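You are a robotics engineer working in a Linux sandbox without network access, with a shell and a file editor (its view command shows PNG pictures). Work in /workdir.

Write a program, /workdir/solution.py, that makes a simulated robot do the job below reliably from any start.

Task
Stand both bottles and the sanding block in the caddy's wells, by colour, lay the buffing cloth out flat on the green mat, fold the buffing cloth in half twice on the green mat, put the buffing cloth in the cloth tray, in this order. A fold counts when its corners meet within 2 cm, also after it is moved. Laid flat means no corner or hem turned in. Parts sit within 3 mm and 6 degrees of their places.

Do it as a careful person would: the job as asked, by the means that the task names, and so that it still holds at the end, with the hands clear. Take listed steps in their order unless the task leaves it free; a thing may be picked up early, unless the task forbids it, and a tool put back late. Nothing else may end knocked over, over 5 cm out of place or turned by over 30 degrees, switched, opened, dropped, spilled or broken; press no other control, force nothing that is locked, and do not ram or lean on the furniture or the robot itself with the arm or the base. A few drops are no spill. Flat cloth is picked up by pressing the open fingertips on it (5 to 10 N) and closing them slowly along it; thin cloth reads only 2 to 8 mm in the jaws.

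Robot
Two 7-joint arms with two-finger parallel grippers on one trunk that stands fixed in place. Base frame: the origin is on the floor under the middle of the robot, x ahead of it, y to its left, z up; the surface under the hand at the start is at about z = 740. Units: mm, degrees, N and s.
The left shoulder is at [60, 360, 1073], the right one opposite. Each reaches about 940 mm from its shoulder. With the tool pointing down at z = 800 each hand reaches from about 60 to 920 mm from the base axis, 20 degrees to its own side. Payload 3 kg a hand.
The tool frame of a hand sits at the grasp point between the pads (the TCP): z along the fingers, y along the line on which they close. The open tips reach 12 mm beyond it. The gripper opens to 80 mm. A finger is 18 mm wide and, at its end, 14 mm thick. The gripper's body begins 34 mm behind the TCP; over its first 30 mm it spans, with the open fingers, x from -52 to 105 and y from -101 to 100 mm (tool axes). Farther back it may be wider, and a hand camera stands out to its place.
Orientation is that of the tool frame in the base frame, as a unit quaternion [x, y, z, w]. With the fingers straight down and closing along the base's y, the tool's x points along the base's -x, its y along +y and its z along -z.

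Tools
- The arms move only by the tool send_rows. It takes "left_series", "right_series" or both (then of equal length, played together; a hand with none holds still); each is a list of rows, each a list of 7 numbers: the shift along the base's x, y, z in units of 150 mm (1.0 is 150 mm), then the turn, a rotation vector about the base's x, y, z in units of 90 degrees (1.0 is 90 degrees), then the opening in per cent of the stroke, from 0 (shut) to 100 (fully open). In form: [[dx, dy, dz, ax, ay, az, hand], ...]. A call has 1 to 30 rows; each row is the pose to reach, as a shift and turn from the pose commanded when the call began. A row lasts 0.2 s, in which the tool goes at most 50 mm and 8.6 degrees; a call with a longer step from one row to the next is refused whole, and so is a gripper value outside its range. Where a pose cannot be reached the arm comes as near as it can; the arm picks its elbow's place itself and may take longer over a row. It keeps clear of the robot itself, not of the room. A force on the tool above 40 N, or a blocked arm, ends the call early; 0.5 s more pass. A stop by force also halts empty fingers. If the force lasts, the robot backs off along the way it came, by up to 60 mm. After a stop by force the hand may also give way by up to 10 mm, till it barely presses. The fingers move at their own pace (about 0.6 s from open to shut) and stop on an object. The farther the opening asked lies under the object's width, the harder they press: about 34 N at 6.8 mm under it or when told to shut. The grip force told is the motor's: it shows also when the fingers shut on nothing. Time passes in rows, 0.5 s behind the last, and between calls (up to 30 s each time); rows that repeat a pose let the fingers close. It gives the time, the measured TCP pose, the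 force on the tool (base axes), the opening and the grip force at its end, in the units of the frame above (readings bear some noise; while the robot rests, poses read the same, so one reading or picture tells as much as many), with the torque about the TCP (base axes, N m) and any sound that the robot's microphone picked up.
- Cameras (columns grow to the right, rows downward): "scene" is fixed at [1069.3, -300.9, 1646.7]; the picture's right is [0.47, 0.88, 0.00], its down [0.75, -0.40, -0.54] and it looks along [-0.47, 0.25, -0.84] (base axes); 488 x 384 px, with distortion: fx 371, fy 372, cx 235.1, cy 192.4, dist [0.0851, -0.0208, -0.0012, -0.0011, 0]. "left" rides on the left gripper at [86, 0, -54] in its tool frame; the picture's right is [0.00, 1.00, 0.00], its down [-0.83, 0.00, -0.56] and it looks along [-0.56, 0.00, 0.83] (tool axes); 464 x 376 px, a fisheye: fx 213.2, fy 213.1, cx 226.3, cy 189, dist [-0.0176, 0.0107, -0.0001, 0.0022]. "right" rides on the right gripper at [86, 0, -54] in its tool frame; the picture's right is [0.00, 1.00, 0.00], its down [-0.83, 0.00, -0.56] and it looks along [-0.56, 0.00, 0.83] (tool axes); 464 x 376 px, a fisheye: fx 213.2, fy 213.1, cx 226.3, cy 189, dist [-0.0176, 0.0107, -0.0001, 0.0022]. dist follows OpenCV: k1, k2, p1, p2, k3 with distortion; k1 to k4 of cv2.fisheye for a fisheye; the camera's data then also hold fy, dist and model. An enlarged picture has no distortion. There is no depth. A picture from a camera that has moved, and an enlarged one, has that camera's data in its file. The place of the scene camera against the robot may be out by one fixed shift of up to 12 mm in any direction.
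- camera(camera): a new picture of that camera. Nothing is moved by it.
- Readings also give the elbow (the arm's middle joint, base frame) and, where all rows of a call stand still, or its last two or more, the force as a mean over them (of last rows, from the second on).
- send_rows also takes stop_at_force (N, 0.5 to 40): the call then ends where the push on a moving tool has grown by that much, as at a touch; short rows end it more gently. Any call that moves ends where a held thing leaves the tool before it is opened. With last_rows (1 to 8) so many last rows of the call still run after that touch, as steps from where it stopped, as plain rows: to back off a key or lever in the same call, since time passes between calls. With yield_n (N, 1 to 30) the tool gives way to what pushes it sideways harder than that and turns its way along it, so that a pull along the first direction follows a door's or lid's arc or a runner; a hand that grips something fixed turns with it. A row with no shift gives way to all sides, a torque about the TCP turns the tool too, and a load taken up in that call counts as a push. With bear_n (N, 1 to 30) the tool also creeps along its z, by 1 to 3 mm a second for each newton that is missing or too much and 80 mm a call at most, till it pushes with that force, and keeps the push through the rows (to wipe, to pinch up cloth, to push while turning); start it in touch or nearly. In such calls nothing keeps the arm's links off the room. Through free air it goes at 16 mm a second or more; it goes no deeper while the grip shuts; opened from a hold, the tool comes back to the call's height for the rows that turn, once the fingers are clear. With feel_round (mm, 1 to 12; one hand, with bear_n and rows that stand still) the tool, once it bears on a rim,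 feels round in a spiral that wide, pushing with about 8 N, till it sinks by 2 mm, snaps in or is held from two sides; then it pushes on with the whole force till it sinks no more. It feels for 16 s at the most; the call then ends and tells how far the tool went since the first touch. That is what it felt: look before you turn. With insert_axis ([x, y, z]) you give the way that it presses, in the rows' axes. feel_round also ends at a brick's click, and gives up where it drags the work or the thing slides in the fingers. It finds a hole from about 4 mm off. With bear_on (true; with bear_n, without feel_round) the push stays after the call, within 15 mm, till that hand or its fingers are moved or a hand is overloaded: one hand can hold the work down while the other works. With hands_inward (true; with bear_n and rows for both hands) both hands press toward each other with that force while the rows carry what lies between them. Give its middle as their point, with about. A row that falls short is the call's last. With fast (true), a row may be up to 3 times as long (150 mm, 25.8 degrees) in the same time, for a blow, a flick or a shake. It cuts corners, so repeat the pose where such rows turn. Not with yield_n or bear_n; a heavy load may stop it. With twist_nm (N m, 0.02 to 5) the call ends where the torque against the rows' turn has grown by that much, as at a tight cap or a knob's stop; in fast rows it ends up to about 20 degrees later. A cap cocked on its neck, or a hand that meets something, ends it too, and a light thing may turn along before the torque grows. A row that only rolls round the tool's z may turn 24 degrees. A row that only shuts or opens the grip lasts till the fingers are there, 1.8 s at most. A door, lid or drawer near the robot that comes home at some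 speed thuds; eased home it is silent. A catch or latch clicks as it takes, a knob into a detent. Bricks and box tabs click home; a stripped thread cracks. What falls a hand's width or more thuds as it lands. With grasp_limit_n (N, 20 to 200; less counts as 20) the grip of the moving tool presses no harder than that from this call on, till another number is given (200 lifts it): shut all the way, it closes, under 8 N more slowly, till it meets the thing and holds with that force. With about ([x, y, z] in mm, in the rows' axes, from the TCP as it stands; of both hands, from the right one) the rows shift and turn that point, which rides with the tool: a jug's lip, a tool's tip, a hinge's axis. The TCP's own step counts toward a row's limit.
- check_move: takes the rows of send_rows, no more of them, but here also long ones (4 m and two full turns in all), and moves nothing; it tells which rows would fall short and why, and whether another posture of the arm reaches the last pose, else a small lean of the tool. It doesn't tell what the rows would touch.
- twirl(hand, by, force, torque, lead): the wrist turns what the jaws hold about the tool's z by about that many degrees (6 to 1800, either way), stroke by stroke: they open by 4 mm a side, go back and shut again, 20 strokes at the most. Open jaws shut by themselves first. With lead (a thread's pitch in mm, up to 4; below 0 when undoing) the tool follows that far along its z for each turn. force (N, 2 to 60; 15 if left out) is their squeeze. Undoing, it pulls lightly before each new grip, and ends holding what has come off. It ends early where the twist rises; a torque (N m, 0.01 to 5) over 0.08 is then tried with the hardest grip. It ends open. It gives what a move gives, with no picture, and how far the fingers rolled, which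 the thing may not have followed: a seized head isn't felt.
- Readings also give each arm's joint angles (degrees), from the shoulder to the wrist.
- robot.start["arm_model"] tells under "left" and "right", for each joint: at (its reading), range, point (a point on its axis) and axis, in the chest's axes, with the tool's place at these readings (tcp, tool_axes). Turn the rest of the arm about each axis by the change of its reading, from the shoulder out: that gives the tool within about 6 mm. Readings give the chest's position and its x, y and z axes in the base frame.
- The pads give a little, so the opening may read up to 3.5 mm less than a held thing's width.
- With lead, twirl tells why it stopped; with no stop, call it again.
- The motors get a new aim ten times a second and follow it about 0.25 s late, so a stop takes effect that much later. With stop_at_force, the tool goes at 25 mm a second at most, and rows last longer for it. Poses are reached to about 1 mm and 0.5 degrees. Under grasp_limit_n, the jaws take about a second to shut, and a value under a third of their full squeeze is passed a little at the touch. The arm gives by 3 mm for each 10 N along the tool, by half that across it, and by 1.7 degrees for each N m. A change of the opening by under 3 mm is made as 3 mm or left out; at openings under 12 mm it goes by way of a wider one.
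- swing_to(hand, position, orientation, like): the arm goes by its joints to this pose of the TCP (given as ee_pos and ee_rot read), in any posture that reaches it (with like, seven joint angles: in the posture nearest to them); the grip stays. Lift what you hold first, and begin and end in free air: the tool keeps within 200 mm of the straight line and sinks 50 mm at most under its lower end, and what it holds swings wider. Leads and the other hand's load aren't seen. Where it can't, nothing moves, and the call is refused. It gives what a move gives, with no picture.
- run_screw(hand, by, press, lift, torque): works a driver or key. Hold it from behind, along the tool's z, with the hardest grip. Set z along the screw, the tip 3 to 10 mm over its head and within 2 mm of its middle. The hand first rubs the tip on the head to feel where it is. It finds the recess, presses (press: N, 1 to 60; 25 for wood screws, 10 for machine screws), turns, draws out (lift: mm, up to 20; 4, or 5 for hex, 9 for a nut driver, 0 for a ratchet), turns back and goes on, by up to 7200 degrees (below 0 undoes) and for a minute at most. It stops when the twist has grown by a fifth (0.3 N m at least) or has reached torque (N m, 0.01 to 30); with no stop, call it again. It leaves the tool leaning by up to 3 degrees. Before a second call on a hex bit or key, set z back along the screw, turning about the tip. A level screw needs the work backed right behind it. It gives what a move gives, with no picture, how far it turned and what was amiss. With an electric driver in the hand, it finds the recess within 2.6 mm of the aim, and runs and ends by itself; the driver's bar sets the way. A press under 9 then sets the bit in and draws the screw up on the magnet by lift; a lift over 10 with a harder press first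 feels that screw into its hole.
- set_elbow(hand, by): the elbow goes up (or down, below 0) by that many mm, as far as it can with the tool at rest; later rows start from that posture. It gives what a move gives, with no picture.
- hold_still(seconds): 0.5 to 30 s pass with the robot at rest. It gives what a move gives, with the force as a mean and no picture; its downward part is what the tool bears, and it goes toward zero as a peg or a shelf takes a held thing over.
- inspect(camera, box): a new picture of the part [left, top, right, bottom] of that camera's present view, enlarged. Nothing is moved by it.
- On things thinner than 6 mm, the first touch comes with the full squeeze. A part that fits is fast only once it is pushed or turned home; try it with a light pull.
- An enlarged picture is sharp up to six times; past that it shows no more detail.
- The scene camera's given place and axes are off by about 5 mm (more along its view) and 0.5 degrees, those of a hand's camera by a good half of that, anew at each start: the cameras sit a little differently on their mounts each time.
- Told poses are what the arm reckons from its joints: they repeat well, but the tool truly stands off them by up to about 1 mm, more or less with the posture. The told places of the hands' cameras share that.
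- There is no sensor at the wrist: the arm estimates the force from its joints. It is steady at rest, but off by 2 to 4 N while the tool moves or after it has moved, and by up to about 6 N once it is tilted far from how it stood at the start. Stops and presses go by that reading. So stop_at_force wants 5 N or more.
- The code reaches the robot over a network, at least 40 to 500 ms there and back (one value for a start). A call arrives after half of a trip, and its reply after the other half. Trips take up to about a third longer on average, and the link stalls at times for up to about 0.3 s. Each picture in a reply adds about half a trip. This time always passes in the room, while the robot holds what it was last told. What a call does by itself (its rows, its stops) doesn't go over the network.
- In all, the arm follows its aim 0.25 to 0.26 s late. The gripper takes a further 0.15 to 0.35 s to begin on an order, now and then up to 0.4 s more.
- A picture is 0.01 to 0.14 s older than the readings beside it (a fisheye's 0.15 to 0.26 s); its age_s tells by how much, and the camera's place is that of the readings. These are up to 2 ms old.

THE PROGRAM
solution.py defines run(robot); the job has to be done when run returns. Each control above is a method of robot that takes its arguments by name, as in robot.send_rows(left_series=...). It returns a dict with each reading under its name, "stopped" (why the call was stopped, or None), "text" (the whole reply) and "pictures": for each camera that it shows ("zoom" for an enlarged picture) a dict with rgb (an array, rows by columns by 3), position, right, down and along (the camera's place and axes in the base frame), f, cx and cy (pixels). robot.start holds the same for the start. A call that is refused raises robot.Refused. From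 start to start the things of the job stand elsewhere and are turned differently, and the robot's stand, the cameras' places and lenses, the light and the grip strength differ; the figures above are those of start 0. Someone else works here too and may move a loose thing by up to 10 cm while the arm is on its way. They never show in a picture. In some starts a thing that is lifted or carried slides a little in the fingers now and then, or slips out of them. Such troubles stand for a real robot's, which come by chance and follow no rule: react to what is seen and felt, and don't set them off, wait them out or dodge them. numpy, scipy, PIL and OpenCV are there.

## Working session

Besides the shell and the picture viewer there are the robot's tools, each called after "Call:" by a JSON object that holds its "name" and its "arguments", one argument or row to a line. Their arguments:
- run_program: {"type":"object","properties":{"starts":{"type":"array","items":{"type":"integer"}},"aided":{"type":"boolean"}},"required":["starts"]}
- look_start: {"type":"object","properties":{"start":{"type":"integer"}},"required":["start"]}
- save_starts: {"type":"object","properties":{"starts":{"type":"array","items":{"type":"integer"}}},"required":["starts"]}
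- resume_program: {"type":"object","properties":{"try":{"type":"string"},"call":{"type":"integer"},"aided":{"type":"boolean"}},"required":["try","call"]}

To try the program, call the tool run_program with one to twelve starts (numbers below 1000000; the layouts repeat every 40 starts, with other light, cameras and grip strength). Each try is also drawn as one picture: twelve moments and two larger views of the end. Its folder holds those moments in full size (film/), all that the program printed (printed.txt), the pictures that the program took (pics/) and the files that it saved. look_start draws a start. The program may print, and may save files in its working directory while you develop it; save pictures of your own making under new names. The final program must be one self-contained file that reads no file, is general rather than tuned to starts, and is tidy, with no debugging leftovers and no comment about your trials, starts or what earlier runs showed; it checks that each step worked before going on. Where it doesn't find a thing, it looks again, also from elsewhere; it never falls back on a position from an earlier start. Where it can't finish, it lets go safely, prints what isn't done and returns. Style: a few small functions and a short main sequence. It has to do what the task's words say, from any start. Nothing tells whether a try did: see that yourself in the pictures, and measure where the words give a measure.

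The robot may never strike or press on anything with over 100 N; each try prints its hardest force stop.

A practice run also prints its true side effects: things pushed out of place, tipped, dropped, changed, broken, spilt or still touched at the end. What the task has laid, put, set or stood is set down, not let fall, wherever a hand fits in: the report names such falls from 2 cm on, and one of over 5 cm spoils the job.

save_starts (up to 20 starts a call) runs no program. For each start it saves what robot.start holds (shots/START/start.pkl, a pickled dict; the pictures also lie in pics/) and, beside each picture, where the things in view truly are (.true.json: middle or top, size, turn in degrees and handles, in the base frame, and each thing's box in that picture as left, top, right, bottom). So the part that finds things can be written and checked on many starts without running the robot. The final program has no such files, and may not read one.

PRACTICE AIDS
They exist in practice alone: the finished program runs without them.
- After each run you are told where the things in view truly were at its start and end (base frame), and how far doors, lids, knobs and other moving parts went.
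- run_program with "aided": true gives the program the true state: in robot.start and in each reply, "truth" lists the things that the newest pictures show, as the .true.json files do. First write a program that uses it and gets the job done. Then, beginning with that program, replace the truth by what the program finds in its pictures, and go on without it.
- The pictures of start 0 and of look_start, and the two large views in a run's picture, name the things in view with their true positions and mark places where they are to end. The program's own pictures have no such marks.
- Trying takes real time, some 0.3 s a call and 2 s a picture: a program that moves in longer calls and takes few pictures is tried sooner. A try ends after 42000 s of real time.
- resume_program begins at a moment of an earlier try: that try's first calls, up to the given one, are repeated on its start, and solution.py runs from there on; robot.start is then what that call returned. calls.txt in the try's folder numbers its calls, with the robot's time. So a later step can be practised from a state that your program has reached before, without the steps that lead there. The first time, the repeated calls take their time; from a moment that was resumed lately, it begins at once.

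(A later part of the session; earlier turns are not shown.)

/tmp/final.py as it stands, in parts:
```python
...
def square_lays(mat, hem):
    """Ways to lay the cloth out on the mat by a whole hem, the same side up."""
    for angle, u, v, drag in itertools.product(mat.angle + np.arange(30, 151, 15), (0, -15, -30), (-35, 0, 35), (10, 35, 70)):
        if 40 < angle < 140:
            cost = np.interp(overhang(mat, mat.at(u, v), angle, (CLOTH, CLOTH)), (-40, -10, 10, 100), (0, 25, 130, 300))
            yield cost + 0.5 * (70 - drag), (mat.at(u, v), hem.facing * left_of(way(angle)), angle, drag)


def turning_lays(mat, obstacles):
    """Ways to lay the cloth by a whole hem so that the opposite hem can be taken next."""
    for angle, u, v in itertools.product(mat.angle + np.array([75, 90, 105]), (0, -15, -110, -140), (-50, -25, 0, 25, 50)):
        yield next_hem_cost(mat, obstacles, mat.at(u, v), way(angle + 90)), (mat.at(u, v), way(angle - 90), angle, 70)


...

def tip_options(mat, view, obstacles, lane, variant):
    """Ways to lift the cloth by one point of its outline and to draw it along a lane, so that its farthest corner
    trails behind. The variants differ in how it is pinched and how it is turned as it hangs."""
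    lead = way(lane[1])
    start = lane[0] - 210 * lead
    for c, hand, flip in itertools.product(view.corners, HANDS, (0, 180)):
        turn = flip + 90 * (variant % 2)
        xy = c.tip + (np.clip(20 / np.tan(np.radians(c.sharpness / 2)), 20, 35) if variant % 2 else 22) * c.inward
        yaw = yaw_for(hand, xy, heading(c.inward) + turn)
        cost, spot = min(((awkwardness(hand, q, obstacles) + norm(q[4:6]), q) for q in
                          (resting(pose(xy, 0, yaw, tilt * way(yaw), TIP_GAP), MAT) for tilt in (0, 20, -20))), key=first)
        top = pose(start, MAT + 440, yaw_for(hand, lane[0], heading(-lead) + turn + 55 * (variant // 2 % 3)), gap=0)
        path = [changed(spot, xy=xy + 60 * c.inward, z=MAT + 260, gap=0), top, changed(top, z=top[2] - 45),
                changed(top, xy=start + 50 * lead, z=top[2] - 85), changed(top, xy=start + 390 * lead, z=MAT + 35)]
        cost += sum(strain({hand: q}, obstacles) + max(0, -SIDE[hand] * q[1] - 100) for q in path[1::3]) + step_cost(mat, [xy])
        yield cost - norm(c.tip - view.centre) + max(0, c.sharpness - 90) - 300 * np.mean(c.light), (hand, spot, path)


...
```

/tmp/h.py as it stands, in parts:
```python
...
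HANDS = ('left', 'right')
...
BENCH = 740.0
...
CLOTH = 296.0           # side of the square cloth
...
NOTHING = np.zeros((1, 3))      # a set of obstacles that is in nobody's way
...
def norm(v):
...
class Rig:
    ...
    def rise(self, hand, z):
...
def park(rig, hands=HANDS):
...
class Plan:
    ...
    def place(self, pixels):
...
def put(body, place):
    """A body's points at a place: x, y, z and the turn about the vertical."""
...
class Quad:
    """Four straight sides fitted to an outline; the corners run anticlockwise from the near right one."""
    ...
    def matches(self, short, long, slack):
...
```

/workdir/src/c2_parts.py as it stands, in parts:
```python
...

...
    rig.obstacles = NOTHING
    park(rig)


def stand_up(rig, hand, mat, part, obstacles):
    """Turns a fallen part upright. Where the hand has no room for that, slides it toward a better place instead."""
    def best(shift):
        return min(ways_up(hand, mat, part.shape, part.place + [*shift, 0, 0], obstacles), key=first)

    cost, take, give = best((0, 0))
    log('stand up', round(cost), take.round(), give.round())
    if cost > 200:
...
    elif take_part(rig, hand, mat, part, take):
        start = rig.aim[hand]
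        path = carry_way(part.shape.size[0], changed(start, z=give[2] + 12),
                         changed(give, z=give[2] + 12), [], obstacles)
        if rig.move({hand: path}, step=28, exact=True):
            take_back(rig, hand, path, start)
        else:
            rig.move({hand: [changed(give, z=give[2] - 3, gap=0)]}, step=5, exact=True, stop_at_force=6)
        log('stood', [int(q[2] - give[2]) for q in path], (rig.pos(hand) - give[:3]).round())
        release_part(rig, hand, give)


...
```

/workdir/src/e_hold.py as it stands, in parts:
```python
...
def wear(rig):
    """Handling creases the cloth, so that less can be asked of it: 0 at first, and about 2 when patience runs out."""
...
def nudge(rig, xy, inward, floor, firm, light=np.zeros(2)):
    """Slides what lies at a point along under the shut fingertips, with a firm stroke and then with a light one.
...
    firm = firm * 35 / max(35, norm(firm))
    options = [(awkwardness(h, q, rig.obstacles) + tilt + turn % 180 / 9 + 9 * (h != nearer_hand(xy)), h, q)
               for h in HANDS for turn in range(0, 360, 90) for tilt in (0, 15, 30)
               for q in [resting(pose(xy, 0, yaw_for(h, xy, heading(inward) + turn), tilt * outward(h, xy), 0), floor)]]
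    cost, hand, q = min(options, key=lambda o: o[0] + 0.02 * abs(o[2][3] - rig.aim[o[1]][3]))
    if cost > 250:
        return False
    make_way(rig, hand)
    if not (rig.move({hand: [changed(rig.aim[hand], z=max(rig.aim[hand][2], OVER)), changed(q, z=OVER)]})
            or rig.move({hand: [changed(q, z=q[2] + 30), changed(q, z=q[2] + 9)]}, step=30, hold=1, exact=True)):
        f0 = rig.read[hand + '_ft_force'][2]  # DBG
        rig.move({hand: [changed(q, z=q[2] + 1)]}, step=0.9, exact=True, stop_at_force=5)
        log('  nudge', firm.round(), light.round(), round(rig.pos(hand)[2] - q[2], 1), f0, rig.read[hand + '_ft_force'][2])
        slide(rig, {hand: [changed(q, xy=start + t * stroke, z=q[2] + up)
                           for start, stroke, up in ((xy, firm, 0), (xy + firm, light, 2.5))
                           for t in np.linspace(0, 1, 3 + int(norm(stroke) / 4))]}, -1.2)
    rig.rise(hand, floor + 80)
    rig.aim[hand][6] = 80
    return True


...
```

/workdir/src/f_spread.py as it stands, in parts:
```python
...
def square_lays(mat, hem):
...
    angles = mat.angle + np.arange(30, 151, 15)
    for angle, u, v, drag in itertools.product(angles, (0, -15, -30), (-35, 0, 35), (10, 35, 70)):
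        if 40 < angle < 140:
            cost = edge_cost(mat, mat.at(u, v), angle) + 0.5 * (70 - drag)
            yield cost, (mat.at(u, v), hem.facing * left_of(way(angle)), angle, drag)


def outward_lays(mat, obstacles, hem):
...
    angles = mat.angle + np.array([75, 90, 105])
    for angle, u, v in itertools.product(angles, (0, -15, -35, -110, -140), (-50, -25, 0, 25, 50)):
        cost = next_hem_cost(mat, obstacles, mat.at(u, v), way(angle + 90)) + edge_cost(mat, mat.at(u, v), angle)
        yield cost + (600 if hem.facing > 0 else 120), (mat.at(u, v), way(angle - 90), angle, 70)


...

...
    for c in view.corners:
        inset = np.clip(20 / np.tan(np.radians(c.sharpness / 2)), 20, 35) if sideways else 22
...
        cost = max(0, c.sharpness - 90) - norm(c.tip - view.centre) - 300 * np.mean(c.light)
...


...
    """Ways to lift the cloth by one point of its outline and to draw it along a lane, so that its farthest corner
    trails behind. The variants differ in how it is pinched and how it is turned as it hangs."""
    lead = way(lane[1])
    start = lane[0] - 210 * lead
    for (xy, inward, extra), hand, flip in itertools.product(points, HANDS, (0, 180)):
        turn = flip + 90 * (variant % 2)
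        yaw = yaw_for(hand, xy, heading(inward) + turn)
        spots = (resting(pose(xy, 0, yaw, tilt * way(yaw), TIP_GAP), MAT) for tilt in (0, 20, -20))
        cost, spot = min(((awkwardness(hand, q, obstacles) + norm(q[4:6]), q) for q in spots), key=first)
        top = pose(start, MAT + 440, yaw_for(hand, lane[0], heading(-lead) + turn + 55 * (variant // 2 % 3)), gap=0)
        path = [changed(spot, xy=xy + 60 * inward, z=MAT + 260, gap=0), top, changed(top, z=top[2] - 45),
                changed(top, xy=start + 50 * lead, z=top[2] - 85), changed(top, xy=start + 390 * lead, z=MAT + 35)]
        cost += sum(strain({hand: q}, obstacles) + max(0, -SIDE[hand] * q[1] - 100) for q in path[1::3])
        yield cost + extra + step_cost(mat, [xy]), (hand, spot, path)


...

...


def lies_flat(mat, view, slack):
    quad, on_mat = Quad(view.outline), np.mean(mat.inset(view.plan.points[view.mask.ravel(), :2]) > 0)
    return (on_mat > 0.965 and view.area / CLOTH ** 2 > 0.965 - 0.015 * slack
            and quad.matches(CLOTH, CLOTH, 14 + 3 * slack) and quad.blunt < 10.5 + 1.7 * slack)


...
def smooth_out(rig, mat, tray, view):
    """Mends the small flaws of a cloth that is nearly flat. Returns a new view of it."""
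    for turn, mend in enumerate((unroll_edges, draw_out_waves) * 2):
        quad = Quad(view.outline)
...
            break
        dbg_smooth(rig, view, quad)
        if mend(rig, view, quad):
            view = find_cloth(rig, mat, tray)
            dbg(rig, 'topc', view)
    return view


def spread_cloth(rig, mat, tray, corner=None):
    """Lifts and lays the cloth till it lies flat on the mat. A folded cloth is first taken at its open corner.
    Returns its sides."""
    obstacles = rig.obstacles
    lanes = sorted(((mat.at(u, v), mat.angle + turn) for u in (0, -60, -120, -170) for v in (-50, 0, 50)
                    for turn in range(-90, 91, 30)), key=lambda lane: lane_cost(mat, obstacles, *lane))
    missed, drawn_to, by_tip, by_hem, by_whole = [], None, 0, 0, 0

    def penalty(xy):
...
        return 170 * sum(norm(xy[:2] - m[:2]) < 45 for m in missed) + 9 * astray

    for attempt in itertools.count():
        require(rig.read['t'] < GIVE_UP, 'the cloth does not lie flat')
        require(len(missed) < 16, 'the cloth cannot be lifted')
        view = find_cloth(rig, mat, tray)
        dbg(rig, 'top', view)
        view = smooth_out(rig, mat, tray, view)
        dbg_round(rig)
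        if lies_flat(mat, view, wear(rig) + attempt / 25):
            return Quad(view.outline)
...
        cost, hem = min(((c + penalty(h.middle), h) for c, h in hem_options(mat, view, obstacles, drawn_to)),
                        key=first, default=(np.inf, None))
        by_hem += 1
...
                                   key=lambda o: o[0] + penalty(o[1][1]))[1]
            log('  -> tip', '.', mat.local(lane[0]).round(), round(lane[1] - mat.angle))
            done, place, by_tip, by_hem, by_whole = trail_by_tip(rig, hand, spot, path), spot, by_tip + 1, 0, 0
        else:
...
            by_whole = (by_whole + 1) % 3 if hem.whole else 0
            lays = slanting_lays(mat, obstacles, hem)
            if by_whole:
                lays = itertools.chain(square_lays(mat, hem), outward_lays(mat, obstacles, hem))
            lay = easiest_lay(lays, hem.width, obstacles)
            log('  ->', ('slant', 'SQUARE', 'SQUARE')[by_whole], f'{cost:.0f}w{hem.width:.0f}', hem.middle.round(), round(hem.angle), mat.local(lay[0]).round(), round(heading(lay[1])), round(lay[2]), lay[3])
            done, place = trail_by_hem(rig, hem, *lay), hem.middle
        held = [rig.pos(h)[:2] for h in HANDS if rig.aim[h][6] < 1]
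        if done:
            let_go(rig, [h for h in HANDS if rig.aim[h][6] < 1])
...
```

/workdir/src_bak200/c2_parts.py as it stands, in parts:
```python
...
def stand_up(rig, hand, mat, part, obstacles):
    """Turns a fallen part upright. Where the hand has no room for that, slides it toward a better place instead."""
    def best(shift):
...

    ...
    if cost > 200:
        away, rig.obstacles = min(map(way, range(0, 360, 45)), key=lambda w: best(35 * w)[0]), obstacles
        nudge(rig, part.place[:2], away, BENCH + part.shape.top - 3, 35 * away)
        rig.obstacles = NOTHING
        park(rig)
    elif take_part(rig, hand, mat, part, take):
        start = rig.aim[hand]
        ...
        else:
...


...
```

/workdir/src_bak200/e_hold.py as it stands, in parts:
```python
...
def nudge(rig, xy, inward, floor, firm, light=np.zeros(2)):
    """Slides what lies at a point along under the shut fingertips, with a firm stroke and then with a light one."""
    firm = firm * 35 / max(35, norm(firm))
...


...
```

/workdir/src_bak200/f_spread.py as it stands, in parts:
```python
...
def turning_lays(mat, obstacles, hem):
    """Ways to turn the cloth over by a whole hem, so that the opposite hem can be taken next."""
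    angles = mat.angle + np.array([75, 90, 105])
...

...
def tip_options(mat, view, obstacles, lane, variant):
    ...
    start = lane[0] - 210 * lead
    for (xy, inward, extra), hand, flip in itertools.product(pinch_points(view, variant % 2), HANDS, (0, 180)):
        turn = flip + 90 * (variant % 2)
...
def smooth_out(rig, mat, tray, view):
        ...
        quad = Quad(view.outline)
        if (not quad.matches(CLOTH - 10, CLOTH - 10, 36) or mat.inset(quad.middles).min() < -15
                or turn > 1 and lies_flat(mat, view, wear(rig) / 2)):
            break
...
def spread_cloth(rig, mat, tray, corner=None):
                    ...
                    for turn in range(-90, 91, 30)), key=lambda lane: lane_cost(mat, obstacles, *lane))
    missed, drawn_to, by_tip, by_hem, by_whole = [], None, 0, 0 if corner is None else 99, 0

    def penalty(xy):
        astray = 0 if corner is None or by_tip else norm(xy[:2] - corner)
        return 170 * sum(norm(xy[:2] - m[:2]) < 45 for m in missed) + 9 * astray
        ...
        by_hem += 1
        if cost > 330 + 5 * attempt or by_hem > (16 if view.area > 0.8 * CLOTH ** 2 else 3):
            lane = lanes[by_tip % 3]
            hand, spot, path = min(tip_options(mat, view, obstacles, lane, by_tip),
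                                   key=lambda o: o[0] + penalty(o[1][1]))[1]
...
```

```bash
cd /workdir && cp -r src src_bak200 && cat > /tmp/e4.py <<'E'
import sys; sys.path.insert(0,'dev'); from ed import *
F='src/f_spread.py'
fn(F,'pinch_points','''def pinch_points(view, tray, folded, sideways):
    """Places for a pinch at the corners of the outline, with the way inward and a cost; far and thin corners cost
    least. A folded cloth, or one in the tray, is pinched well inside, which takes its top layer and spares the tray."""
    for c in view.corners:
        inset = np.clip(20 / np.tan(np.radians(c.sharpness / 2)), 20, 35) if sideways else 22
        xy = c.tip + (62 if folded or tray.inset(c.tip) > 0 else inset) * c.inward
        cost = max(0, c.sharpness - 90) - norm(c.tip - view.centre) - 300 * np.mean(c.light)
        yield xy, c.inward, cost + 100 * max(0, 48 - abs(tray.inset(xy)))
''')
sub(F,"def tip_options(mat, view, obstacles, lane, variant):","def tip_options(mat, points, obstacles, lane, variant):")
sub(F,"itertools.product(pinch_points(view, variant % 2), HANDS, (0, 180))","itertools.product(points, HANDS, (0, 180))")
sub(F,"def lies_flat(mat, view, slack):",'''def nearly_flat(mat, quad):
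    return quad.matches(CLOTH - 10, CLOTH - 10, 36) and mat.inset(quad.middles).min() > -15


def lies_flat(mat, view, slack):''')
sub(F,"""        if (not quad.matches(CLOTH - 10, CLOTH - 10, 36) or mat.inset(quad.middles).min() < -15
                or turn > 1 and lies_flat(mat, view, wear(rig) / 2)):""",
"""        tucked_under = quad.blunt > 13.5 + 1.7 * wear(rig)
        if not nearly_flat(mat, quad) or turn > 1 and (tucked_under or lies_flat(mat, view, wear(rig) / 2)):""")
sub(F,"[], None, 0, 0 if corner is None else 99, 0","[], None, 0, 0, 0")
sub(F,"        astray = 0 if corner is None or by_tip else norm(xy[:2] - corner)","        astray = norm(xy[:2] - corner) if folded else 0")
sub(F,"""            return Quad(view.outline)
""","""            return Quad(view.outline)
        folded = corner is not None and not attempt and view.area < 0.6 * CLOTH ** 2
""")
sub(F,"""        if cost > 330 + 5 * attempt or by_hem > (16 if view.area > 0.8 * CLOTH ** 2 else 3):
            lane = lanes[by_tip % 3]
            hand, spot, path = min(tip_options(mat, view, obstacles, lane, by_tip),""",
"""        if (folded or tray.inset(view.outline).max() > 25 or cost > 330 + 5 * attempt
                or by_hem > (16 if view.area > 0.8 * CLOTH ** 2 else 3)):
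            lane, points = lanes[by_tip % 3], pinch_points(view, tray, folded, by_tip % 2)
            hand, spot, path = min(tip_options(mat, points, obstacles, lane, by_tip),""")
sub(F,"""            by_whole = (by_whole + 1) % 3 if hem.whole else 0
""","""            if nearly_flat(mat, Quad(view.outline)):      # what smoothing has not mended lies underneath
                hem.facing, by_whole = -hem.facing, 0
            by_whole = (by_whole + 1) % 3 if hem.whole else 0
""")
sub(F,'"""Ways to lay the cloth out on the mat by a whole hem, the same side up."""','"""Ways to lay the cloth out on the mat by a whole hem, which leads the way that it faces."""')
sub(F,'"""Ways to turn the cloth over by a whole hem, so that the opposite hem can be taken next."""','"""Ways to lay a whole hem away from the robot, so that the opposite hem can be taken next."""')
s=open(F).read().replace('turning_lays','outward_lays'); open(F,'w').write(s)
H='src/e_hold.py'
sub(H,'''    """Slides what lies at a point along under the shut fingertips, with a firm stroke and then with a light one."""''',
'''    """Slides what lies at a point along under the shut fingertips, with a firm stroke and then with a light one.
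    Tells whether there was room for that."""''')
sub(H,"    if cost > 250:\n        return\n","    if cost > 250:\n        return False\n")
sub(H,"    rig.rise(hand, floor + 80)\n    rig.aim[hand][6] = 80\n","    rig.rise(hand, floor + 80)\n    rig.aim[hand][6] = 80\n    return True\n")
P='src/c2_parts.py'
sub(P,"""        away, rig.obstacles = min(map(way, range(0, 360, 45)), key=lambda w: best(35 * w)[0]), obstacles
        nudge(rig, part.place[:2], away, BENCH + part.shape.top - 3, 35 * away)
        rig.obstacles = NOTHING
        park(rig)
""","""        shove(rig, part, min(map(way, range(0, 360, 45)), key=lambda w: best(35 * w)[0]), obstacles)
""")
sub(P,"def stand_up(rig, hand, mat, part, obstacles):",'''def shove(rig, part, away, obstacles):
    """Pushes a fallen part this way from behind or, where the fingers do not fit in there, slides it by its top."""
    xy, top, rig.obstacles = part.place[:2], BENCH + part.shape.top, obstacles
    behind = xy + (((put(part.shape.skin, part.place)[:, :2] - xy) @ away).min() - 24) * away
    if not nudge(rig, behind, away, top - 26, 35 * away, 25 * away):
        nudge(rig, xy - 6 * away, away, top - 7, 35 * away)
    rig.obstacles = NOTHING
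    park(rig)


def stand_up(rig, hand, mat, part, obstacles):''')
E
python3 /tmp/e4.py; python3 dev/final.py /tmp/h.py; awk 'length>120' /tmp/h.py; python3 - <<'E'
import glob,re,numpy as np
R=[]
for d in sorted(glob.glob('runs/18[4-9]_start*/log.txt')+glob.glob('runs/19?_start*/log.txt')):
    for t in open(d).read().split('RESULT fold2')[1:]:
        g=lambda k:re.findall(r'RESULT %s .*=(\d+)/(\d+)~(\d+)(?: n(\d+))?'%k,t); s,r=g('square'),g('tray')
        if s and r: R.append([int(x or 95) for x in s[-1]+r[-1]])
R=np.array(R); print(len(R))
for name,c,bins in (('mat est',2,(0,15,17,19,21,24,99)),('mat neat',3,(0,84,87,90,99)),('tray est',6,(0,15,17,19,21,24,99)),('tray neat',7,(0,84,87,90,99))):
    print(name,' '.join(f'[{a},{b}) n{m.sum()} 3D{(R[m,5]<=20).sum()} xy{(R[m,4]<=20).sum()};' for a,b in zip(bins,bins[1:]) for m in [(R[:,c]>=a)&(R[:,c]<b)]))
E
```

```text
undefined set()
unused ['_', '__init__']
2100 lines; over 130: 0
50
mat est [0,15) n32 3D30 xy31; [15,17) n6 3D5 xy5; [17,19) n6 3D2 xy3; [19,21) n4 3D3 xy4; [21,24) n2 3D1 xy1; [24,99) n0 3D0 xy0;
mat neat [0,84) n0 3D0 xy0; [84,87) n1 3D1 xy1; [87,90) n4 3D1 xy2; [90,99) n45 3D39 xy41;
tray est [0,15) n19 3D19 xy19; [15,17) n10 3D8 xy9; [17,19) n9 3D9 xy9; [19,21) n10 3D5 xy6; [21,24) n2 3D0 xy1; [24,99) n0 3D0 xy0;
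tray neat [0,84) n1 3D0 xy0; [84,87) n1 3D0 xy1; [87,90) n3 3D2 xy2; [90,99) n45 3D39 xy41;
```

```bash
cd /workdir && ls && ls src old && wc -l src/*.py solution.py && cat src/g_fold.py
```

```text
dev
old
pics
runs
shots
solution.py
src
src_bak116
src_bak123
src_bak151
src_bak162
src_bak170
src_bak176
src_bak179
src_bak184
src_bak192
src_bak197
src_bak199
src_bak200
start0
old:
a_core.py
b_clothsee.py
c_spread.py
e_spread_v1.py
f_spread_v2.py
f_spread_v3.py
f_spread_v4.py
final_v1.py
final_v2.py
g_fold_v083.py

src:
a_core.py
b_see.py
c1_partsee.py
c2_parts.py
d1_clothsee.py
d2_stack.py
e_hold.py
f_spread.py
g_fold.py
h_main.py
   299 src/a_core.py
   188 src/b_see.py
   231 src/c1_partsee.py
   249 src/c2_parts.py
   168 src/d1_clothsee.py
   124 src/d2_stack.py
   241 src/e_hold.py
   299 src/f_spread.py
   308 src/g_fold.py
    53 src/h_main.py
  2081 solution.py
  4241 total


# ---------------------------------------------------------------- folding and stowing the cloth

MEET = 20.0                         # corners this close count as meeting
FOLD_GAP, LANDING = 50.0, 33.0      # scoop for the first fold, and how far short of the lower hem it ends
END_GAP, END_DEPTH, END_LANDING = 45.0, 1.9, 44.0       # the same at the end of the once folded cloth
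END_WIDTH = 100.0                                       # between the hands at that end
SPINE_GAP, SPINE_DEPTH = 44.0, 3.1                      # scoop at the second crease
NEST = 14.0                         # the inner layer gains this much in the second fold
SHORT = np.array([[10], [3], [0], [0]])                 # how far the four layers draw back on the way to the tray
SHEAR = np.array([[1], [0.7], [0.38], [0]])             # how far they follow a sliding finger that presses firmly,
BRUSH = np.array([[0.85], [0.33], [0.12], [0]])         # and one that barely touches


def seen_near(rig, hand, mat, xy):
    """The points of cloth round a place on the mat, from that place, as the camera of a holding hand shows them."""
    plan = Plan(picture(rig, hand), xy, 70, MAT + 3, 0.7)
    mask = ndimage.binary_opening(cloth_mask(plan, mat), iterations=2)
    return plan.points[mask.ravel() & (mat.inset(plan.points[:, :2]) > -1), :2] - xy


def corner_near(rig, hand, mat, xy, back, out):
    """The corner of the lying cloth near a place, whose two edges face these ways."""
    points = seen_near(rig, hand, mat, xy)
    if len(points) < 500:
        return xy
    points = points[np.linalg.norm(points - points[np.argmax(points @ (out + back))], axis=1) < 30]
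    return xy + np.percentile(points @ back, 98) * back + np.percentile(points @ out, 99) * out


def at_edge(spots, outline, inward, gap):
    """The poses of a scoop, each shifted to where the edge truly is in front of its fingers."""
    def shift(xy):
        points = outline[np.abs((outline - xy) @ left_of(inward)) < 13] - xy
        return min(points @ inward, default=SHY - gap) + gap - SHY

    return {h: changed(q, xy=q[:2] + shift(q[:2] + TIP * finger_way(q)[:2]) * inward) for h, q in spots.items()}


def smooth_corner(rig, corner, across, along):
    """Smooths a corner next to a grip: twice across the edge that was gripped, and once along it."""
    for inset in (13, 36):
        smooth(rig, corner + inset * along + 6 * across, across, END_DEPTH)
    smooth(rig, corner + 6 * along + 18 * across, along, END_DEPTH)


def zigzag(start, angle, steps, obstacles=NOTHING):
    """Stations for a hem: so far beyond a start, and so high. The hands tilt along the hem where they lack room."""
    def station(run, z):
        return min((pair_poses(start + run * way(angle - 90), MAT + z, angle, WIDTH, tilt * way(angle))
                    for tilt in (0, 8, -8, 16, -16, 24, -24)), key=lambda poses: -min(5, room(poses, obstacles)))

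    return [station(*step) for step in steps]


def reaching_pair(middle, z, angle):
    """Both hands one behind the other, tilted as far as the farther one needs it and lifted clear of the bench."""
    for tilt in range(0, 31, 2):
        poses = pair_poses(middle, z, angle, END_WIDTH, tilt * np.sign(way(angle)[0]) * way(angle))
        if all(stretch(h, q) < ARM_SPAN for h, q in poses.items()):
            break
    lift = max(0, 9 - min(map(body_height, poses.values())))
    return {h: changed(q, z=z + lift) for h, q in poses.items()}


def end_over_end(obstacles, a, b, outline=NOTHING[:0, :2]):
    """The cost, the poses to scoop and those to carry for the easiest way to lay corner a of the once folded cloth
    onto corner b. Its open side runs between them and faces the robot."""
    def opened(spots):
        return {h: scooping(q, inward, END_DEPTH, END_GAP) for h, q in spots.items()}

    options, inward = [], unit(b - a)
    across = -left_of(inward) * np.sign(inward[1])
    for inset, (tilt, splay), near in itertools.product((30, 20), ((0, 22), (7, 22), (10, 19)), HANDS):
        start, angle = a + (inset + END_WIDTH / 2) * across, 90 + wrap(heading(-SIDE[near] * across) - 90)
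        spots = pair_poses(start + (END_GAP - SHY) * inward, MAT + 17, angle, END_WIDTH, tilt * across, splay)
        path = [reaching_pair(start + run * inward - across, MAT + z, angle)
                for run, z in ((105, 88), (HALF, 108), (200, 96), (norm(b - a) - END_LANDING, 48))]
        cost = strain(opened(spots), obstacles, True) + strain(path[-1], obstacles, True)
        spots = at_edge(spots, outline, inward, END_GAP)
        spots[near][:2] -= 12 * inward
        cost += 20 * max(0, *(stretch(h, q) - ARM_SPAN - 10 for h, q in opened(spots).items()))
        options.append((cost + tilt + 10 * (22 - splay) + 10 * (30 - inset), spots, path))
    return min(options, key=first)


def place_for_folds(mat, obstacles, side):
    """Where the open side of the once folded cloth is best laid, for its end on this side to be folded over:
    its middle and its angle."""
    def cost(start, angle):
        end = side * HALF * way(angle)
        return (sum(end_over_end(obstacles, start + error + end, start + error - end)[0]
                    for error in ((10, -15), (10, 15)))
                + sum(strain(s, obstacles) for s in zigzag(start - end / 12, angle, [(210, 130), (LANDING, 22)]))
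                + 6 * max(0, 20 + overhang(mat, start + HALF / 2 * way(angle - 90), angle, (CLOTH, HALF))))

    return min(((mat.at(u + 2.4 * turn, v), mat.angle + 90 + side * turn)
                for u in (-168, -181) for v in range(-40, 41, 16) for turn in range(0, 25, 6)),
               key=lambda place: cost(*place))


def lay_half_over(rig, mat, sheet, side, start, angle):
    """Lifts the flat cloth by its near hem, lays half of it away from the robot and the other half back on top,
    onto the lower corners as they are seen. Returns those corners."""
    _, spots, middle = min(((*hem_grasp(mat, rig.obstacles, m, unit(sheet.centre - m), WIDTH), m)
                            for m in sheet.middles if m[0] < sheet.centre[0] - 60), key=first)
    inward = unit(sheet.centre - middle)
    facing = heading(inward) + 90
    lift = (zigzag(middle, facing, [(60, 150)])
            + swing(middle + 90 * inward, facing, start - 66 * way(angle - 90), angle, MAT + 315, WIDTH))
    lay = zigzag(start, angle, ((-66, 270), (210, 130), (170, 108), (120, 78)))
    require(spots and scoop(rig, at_edge(spots, sheet.outline, inward, FOLD_GAP), inward, HEM_DEPTH, FOLD_GAP)
            and carry(rig, lift, hold=5) and carry(rig, lay, step=22, hold=1), 'the first fold was not made')
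    for steps in ([(LANDING + 30, 62)], [(LANDING + 12, 38), (LANDING, 22)]):
        left, right = (corner_near(rig, h, mat, start + SIDE[h] * HALF * way(angle),
                                   way(angle + 90), SIDE[h] * way(angle))
                       for h in HANDS)
        log('  corners', left.round(), right.round(), ((left + right) / 2 - start).round())
        start, angle = (left + right) / 2 - side * 6 * way(angle), heading(left - right)
        require(carry(rig, zigzag(start, angle, steps, rig.obstacles), step=15, hold=1), 'the first fold was not made')
    let_go(rig, HANDS)
    for end in (1, -1):
        smooth_corner(rig, start + end * HALF * way(angle), way(angle - 90), -end * way(angle))
    return left, right


def take_end(rig, spots, near, inward):
    """Grips both layers at an end by their faces. The hand at the crease goes first and raises the edge for the other.
    If that one gets a single layer only, the end is laid back."""
    far = OTHER[near]
    closer = unit((spots[near] - spots[far])[:2])
    raised = {far: changed(spots[far], xy=spots[far][:2] + 12 * inward + 13 * closer, z=MAT + 52),
              near: changed(spots[near], xy=spots[near][:2] + 20 * inward, z=MAT + 42)}
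    depths = pin(rig, spots, inward, END_DEPTH, END_GAP)
    if not depths:
        return False
    if all(gather(rig, {h: spots[h]}, inward, depths, END_GAP) and carry(rig, [{h: q}], step=10, exact=True)
           for h, q in raised.items()) and rig.opening(near) > 2.15:
        return True
    log('RESULT dropped end', rig.opening(near), rig.opening(far))
    if holds(rig, [far]):
        rig.move({h: [changed(q, xy=q[:2] - 22 * inward, z=q[2] + 4)] for h, q in spots.items()}, step=10, exact=True)
    return False


def lay_end_over(rig, strip, a, b):
    """Lays the end of the once folded cloth that has corner a onto the one with corner b.
    The opening hands go on forward as far as there is room, so that the gripped edge does not fall back."""
    inward, (_, spots, path) = unit(b - a), end_over_end(rig.obstacles, a, b, strip.outline)
    near = min(HANDS, key=lambda h: norm(spots[h][:2] - a))
    if not take_end(rig, spots, near, inward):
        return False
    dbg_end(rig, near, inward, 'shut')
    if not carry(rig, path[:2], step=18, hold=1, exact=True):
        return False
    dbg_end(rig, near, inward, 'up')
    if not carry(rig, path[2:], step=18, hold=1, exact=True):
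        return False
    onward = next((run for run in range(30, 0, -5) if room(path[-1], rig.obstacles - [*run * inward, 0]) > 6), 0)
    log('RESULT fold2', near, 0, rig.opening(near), rig.opening(OTHER[near]), onward, '@', rig.robot.calls)
    rig.grip(HANDS, [16, 30])
    rig.move({h: [changed(q, xy=q[:2] + onward * inward, z=q[2] + up, gap=30) for up in (5, 90)]
              for h, q in path[-1].items()}, step=10)
    return True


def spine_of(square, lead):
    """The middle of the second crease, which faces about this way, and the way that it faces."""
    middles = np.roll(square.middles, -np.argmax(square.middles @ lead), axis=0)
    return middles[0], unit(middles[0] - middles[2] + left_of(middles[3] - middles[1]))


def draw_into_tray(rig, hand, tray, square, lead):
    """Takes the folded cloth by its second crease, which faces this way, and draws it over the rim into the tray.
    The grip is well away from the open side, where it would pull the layers apart."""
    middle, lead = spine_of(square, lead)
    middle, into = middle - SIDE[hand] * 28 * left_of(lead), SIDE[hand] * tray.axes[1]
    spots = at_edge({hand: pose(middle, MAT + 17, yaw_for(hand, middle, heading(lead) + 90, 180), gap=0)},
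                    square.outline, -lead, SPINE_GAP)
    q, turn = spots[hand], wrap(heading(into) - heading(lead))
    stops = (-8, -110, 830), (22, 15, 830), (31, 48, 800), (36, 68, TRAY_FLOOR + 20)
    path = [changed(q, z=830)] + [changed(q, xy=tray.at(u, SIDE[hand] * v), z=z, yaw=q[3] + turn) for u, v, z in stops]
    if not scoop(rig, spots, -lead, SPINE_DEPTH, SPINE_GAP):
        return False
    dbg_end(rig, hand, -lead, 'spine')
    if not carry(rig, [{hand: p} for p in path], step=15, hold=1):
        return False
    dbg_end(rig, hand, -into, 'laid')
    let_go(rig, [hand])
    return True


def folded_shape(rig, mat, xy, long):
    """The sides of the folded cloth round a place, which must be half as wide as the cloth and this long."""
    view = see_cloth(rig, mat, xy, long / 2 + 62)
    dbg(rig, 's', view)
    quad = Quad(view.outline)
    log('RESULT shape', np.round(quad.spans), round(quad.blunt), round(quad.ragged), 'call', rig.robot.calls)
    require(quad.matches(HALF + 5, long, 32), 'the cloth is not folded in half')
    return quad


def match_pairs(rig, strip, corners):
    """Slides the upper corners of the once folded cloth onto the lower ones; the first one stays short by what it will
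    gain in the second fold. Returns guesses at the two corners of each end."""
    aims = np.array([(NEST - 1, 6), (5, 0)]) @ [unit(corners[1] - corners[0]), unit(strip.middles[3] - strip.centre)]
    ends, unsure = [scattered([*corner, MAT], 0, 5) for corner in corners], {0, 1}
    for attempt, k in itertools.product(range(4), (1, 0)):
        if k in unsure:
            inward = strip.inward(corners[k])
            stack = Stack(rig, corners[k], inward, MAT)
            ends[k] = stack.sift(scattered(ends[k], 0, 1.5), SHEAR[::3])
            dbg_stack(rig, stack, ends[k])
            shift = (ends[k][:, 1].mean(0) - stack.top)[:2] + aims[k]
            if attempt == 3 or norm(shift) < 5 + 1.5 * attempt:
                insist(rig, norm(shift) < 10 + 2 * wear(rig) and apart(ends[k][..., :2]).mean() < MEET,
                       'the corners of the first fold do not meet')
                insist(rig, not stack.tucked, 'a corner of the first fold is tucked under')
                unsure.remove(k)
            else:
                nudge(rig, stack.top[:2] + 22 * inward, inward, MAT, shift)
                unsure |= {1 - k} if norm(shift) > 17 else set()
    return ends


def best_strokes(guesses, inward):
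    """The firm stroke, and the light one after it, that bring the corners closest together: how wide apart they
    would be, and the two strokes. Going there and back round the closed corner moves the middle layers alone."""
    def outcome(firm, light):
        gap = apart(guesses + SHEAR * firm + BRUSH * light).clip(11).mean()
        return gap + 0.13 * norm(firm + BRUSH[0] * light) + 0.06 * norm(light) + 0.4 * light.any(), gap, firm, light

    strokes = [s for s in np.mgrid[-30:31:2.5, -30:31:2.5, :1].reshape(3, -1).T if norm(s) < 31]
    returns = np.outer((0, 14, -14, 22, -22, 30, -30), [*left_of(inward), 0])
    pairs = [*itertools.product(strokes, returns), *itertools.product(returns[:1], strokes)]
    return min(itertools.starmap(outcome, pairs), key=first)[1:]


def match_stack(rig, square, guesses, floor, limit):
    """Slides the upper layers at the open corner onto the lower ones, and on the mat first sweeps down a top layer that
    stands up or has fallen back. Takes and returns guesses at the four corners."""
    for attempt in range(8):
        corner = guesses[:, 3, :2].mean(0)
        inward = square.inward(corner)
        stack = Stack(rig, corner, inward, floor)
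        guesses = stack.sift(scattered(guesses, 0, 3, 2, 1.2), SHEAR)
        dbg_stack(rig, stack, guesses)
        gap, firm, light = best_strokes(guesses[:150], inward)
        if floor == MAT and attempt < 2 and stack.neat < 0.8 + 0.04 * attempt:
            log('RESULT WOULD sweep2')
            for inset in (62, 0):
                smooth(rig, corner + inset * inward, inward, END_DEPTH)
        elif floor == MAT and not attempt and stack.tip[2] > 14:
            log('RESULT WOULD sweep')
            smooth(rig, stack.top[:2], inward, END_DEPTH)
        elif (attempt == 7 or np.percentile(apart(guesses), 80) < min(15 + 1.5 * attempt, 18.5)
              or gap > apart(guesses[:150]).mean() - 0.7):
            break
        elif light.any():
            log('RESULT WOULD ratchet', round(norm(firm)), round(norm(light)))
            nudge(rig, stack.top[:2] + (26 + norm(firm) / 3) * inward - firm[:2] / 2,
                  inward, floor, firm[:2], light[:2])
            guesses = guesses + SHEAR * firm + BRUSH * light
        else:
            nudge(rig, stack.top[:2] + 24 * inward, inward, floor, 1.15 * firm[:2] - inward)
    insist(rig, stack.neat > 0.88 - 0.006 * (limit - 18.5) - 0.02 * wear(rig), 'a corner of the cloth is turned in')
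    insist(rig, np.median(apart(guesses)) < limit + wear(rig), 'the corners of the folded cloth do not meet')
    return guesses


def stacked(ends, ahead):
    """Guesses at the four corners once the first end is folded this way onto the other."""
    guesses, offset = ends[1][:, [1, 1, 0, 1]], 0.8 * (ends[0][:, 0] - ends[0][:, 1])
    guesses[:, 1] += offset + np.outer(NEST + 2 - 2 * offset @ ahead, ahead)
    return scattered(guesses, 0, 7, 2.5, 1)


def fold_again(rig, mat, a, b):
    """Folds the cloth in half once more, the end at corner a onto that at corner b.
    Returns its sides, the way that the new crease faces, and guesses at the corners."""
    for _ in range(3):
        ends = match_pairs(rig, folded_shape(rig, mat, mat.at(-70, 0), CLOTH), (a, b))
        a, b = (guesses[:, 1, :2].mean(0) for guesses in ends)
        strip = folded_shape(rig, mat, mat.at(-70, 0), CLOTH)
        if lay_end_over(rig, strip, a, b):
            square = folded_shape(rig, mat, strip.centre + (b - a) / 4, HALF + 5)
            return square, unit(a - b), match_stack(rig, square, stacked(ends, np.array([*unit(b - a), 0])), MAT, 21)
        let_go(rig, HANDS)
    raise Failed('the second fold was not made')


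def stow(rig, mat, tray, square, lead, guesses):
    """Puts the folded cloth in the tray, and sets its corners right again.
    The lower ones keep their place against the crease."""
    hand = 'left' if mat.local(tray.centre)[1] > 0 else 'right'
    for _ in range(3):
        square = folded_shape(rig, mat, square.centre, HALF + 5)
        if draw_into_tray(rig, hand, tray, square, lead):
            stowed = folded_shape(rig, mat, tray.centre, HALF + 5)
            log('RESULT in tray', (tray.local(stowed.centre) * [1, SIDE[hand]]).round(), round(tray.inset(stowed.outline).min()), round(SIDE[hand] * wrap(heading(stowed.middles[0] - stowed.middles[2]) - tray.angle, 90)))
            require(tray.inset(stowed.outline).min() > -6, 'the cloth does not lie in the tray')
            (old, faced), (new, faces) = spine_of(square, lead), spine_of(stowed, SIDE[hand] * tray.axes[1])
            moved = put((guesses + SHORT * [*faced, 0] - [*old, MAT]).reshape(-1, 3),
                        [*(new - 4 * faces), TRAY_FLOOR, heading(faces) - heading(faced)]).reshape(guesses.shape)
            return match_stack(rig, stowed, scattered(scattered(moved, 5), 0, 4, 2, 0), TRAY_FLOOR, 18.5)
        put_down(rig, mat)
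    raise Failed('the cloth was not put in the tray')
```

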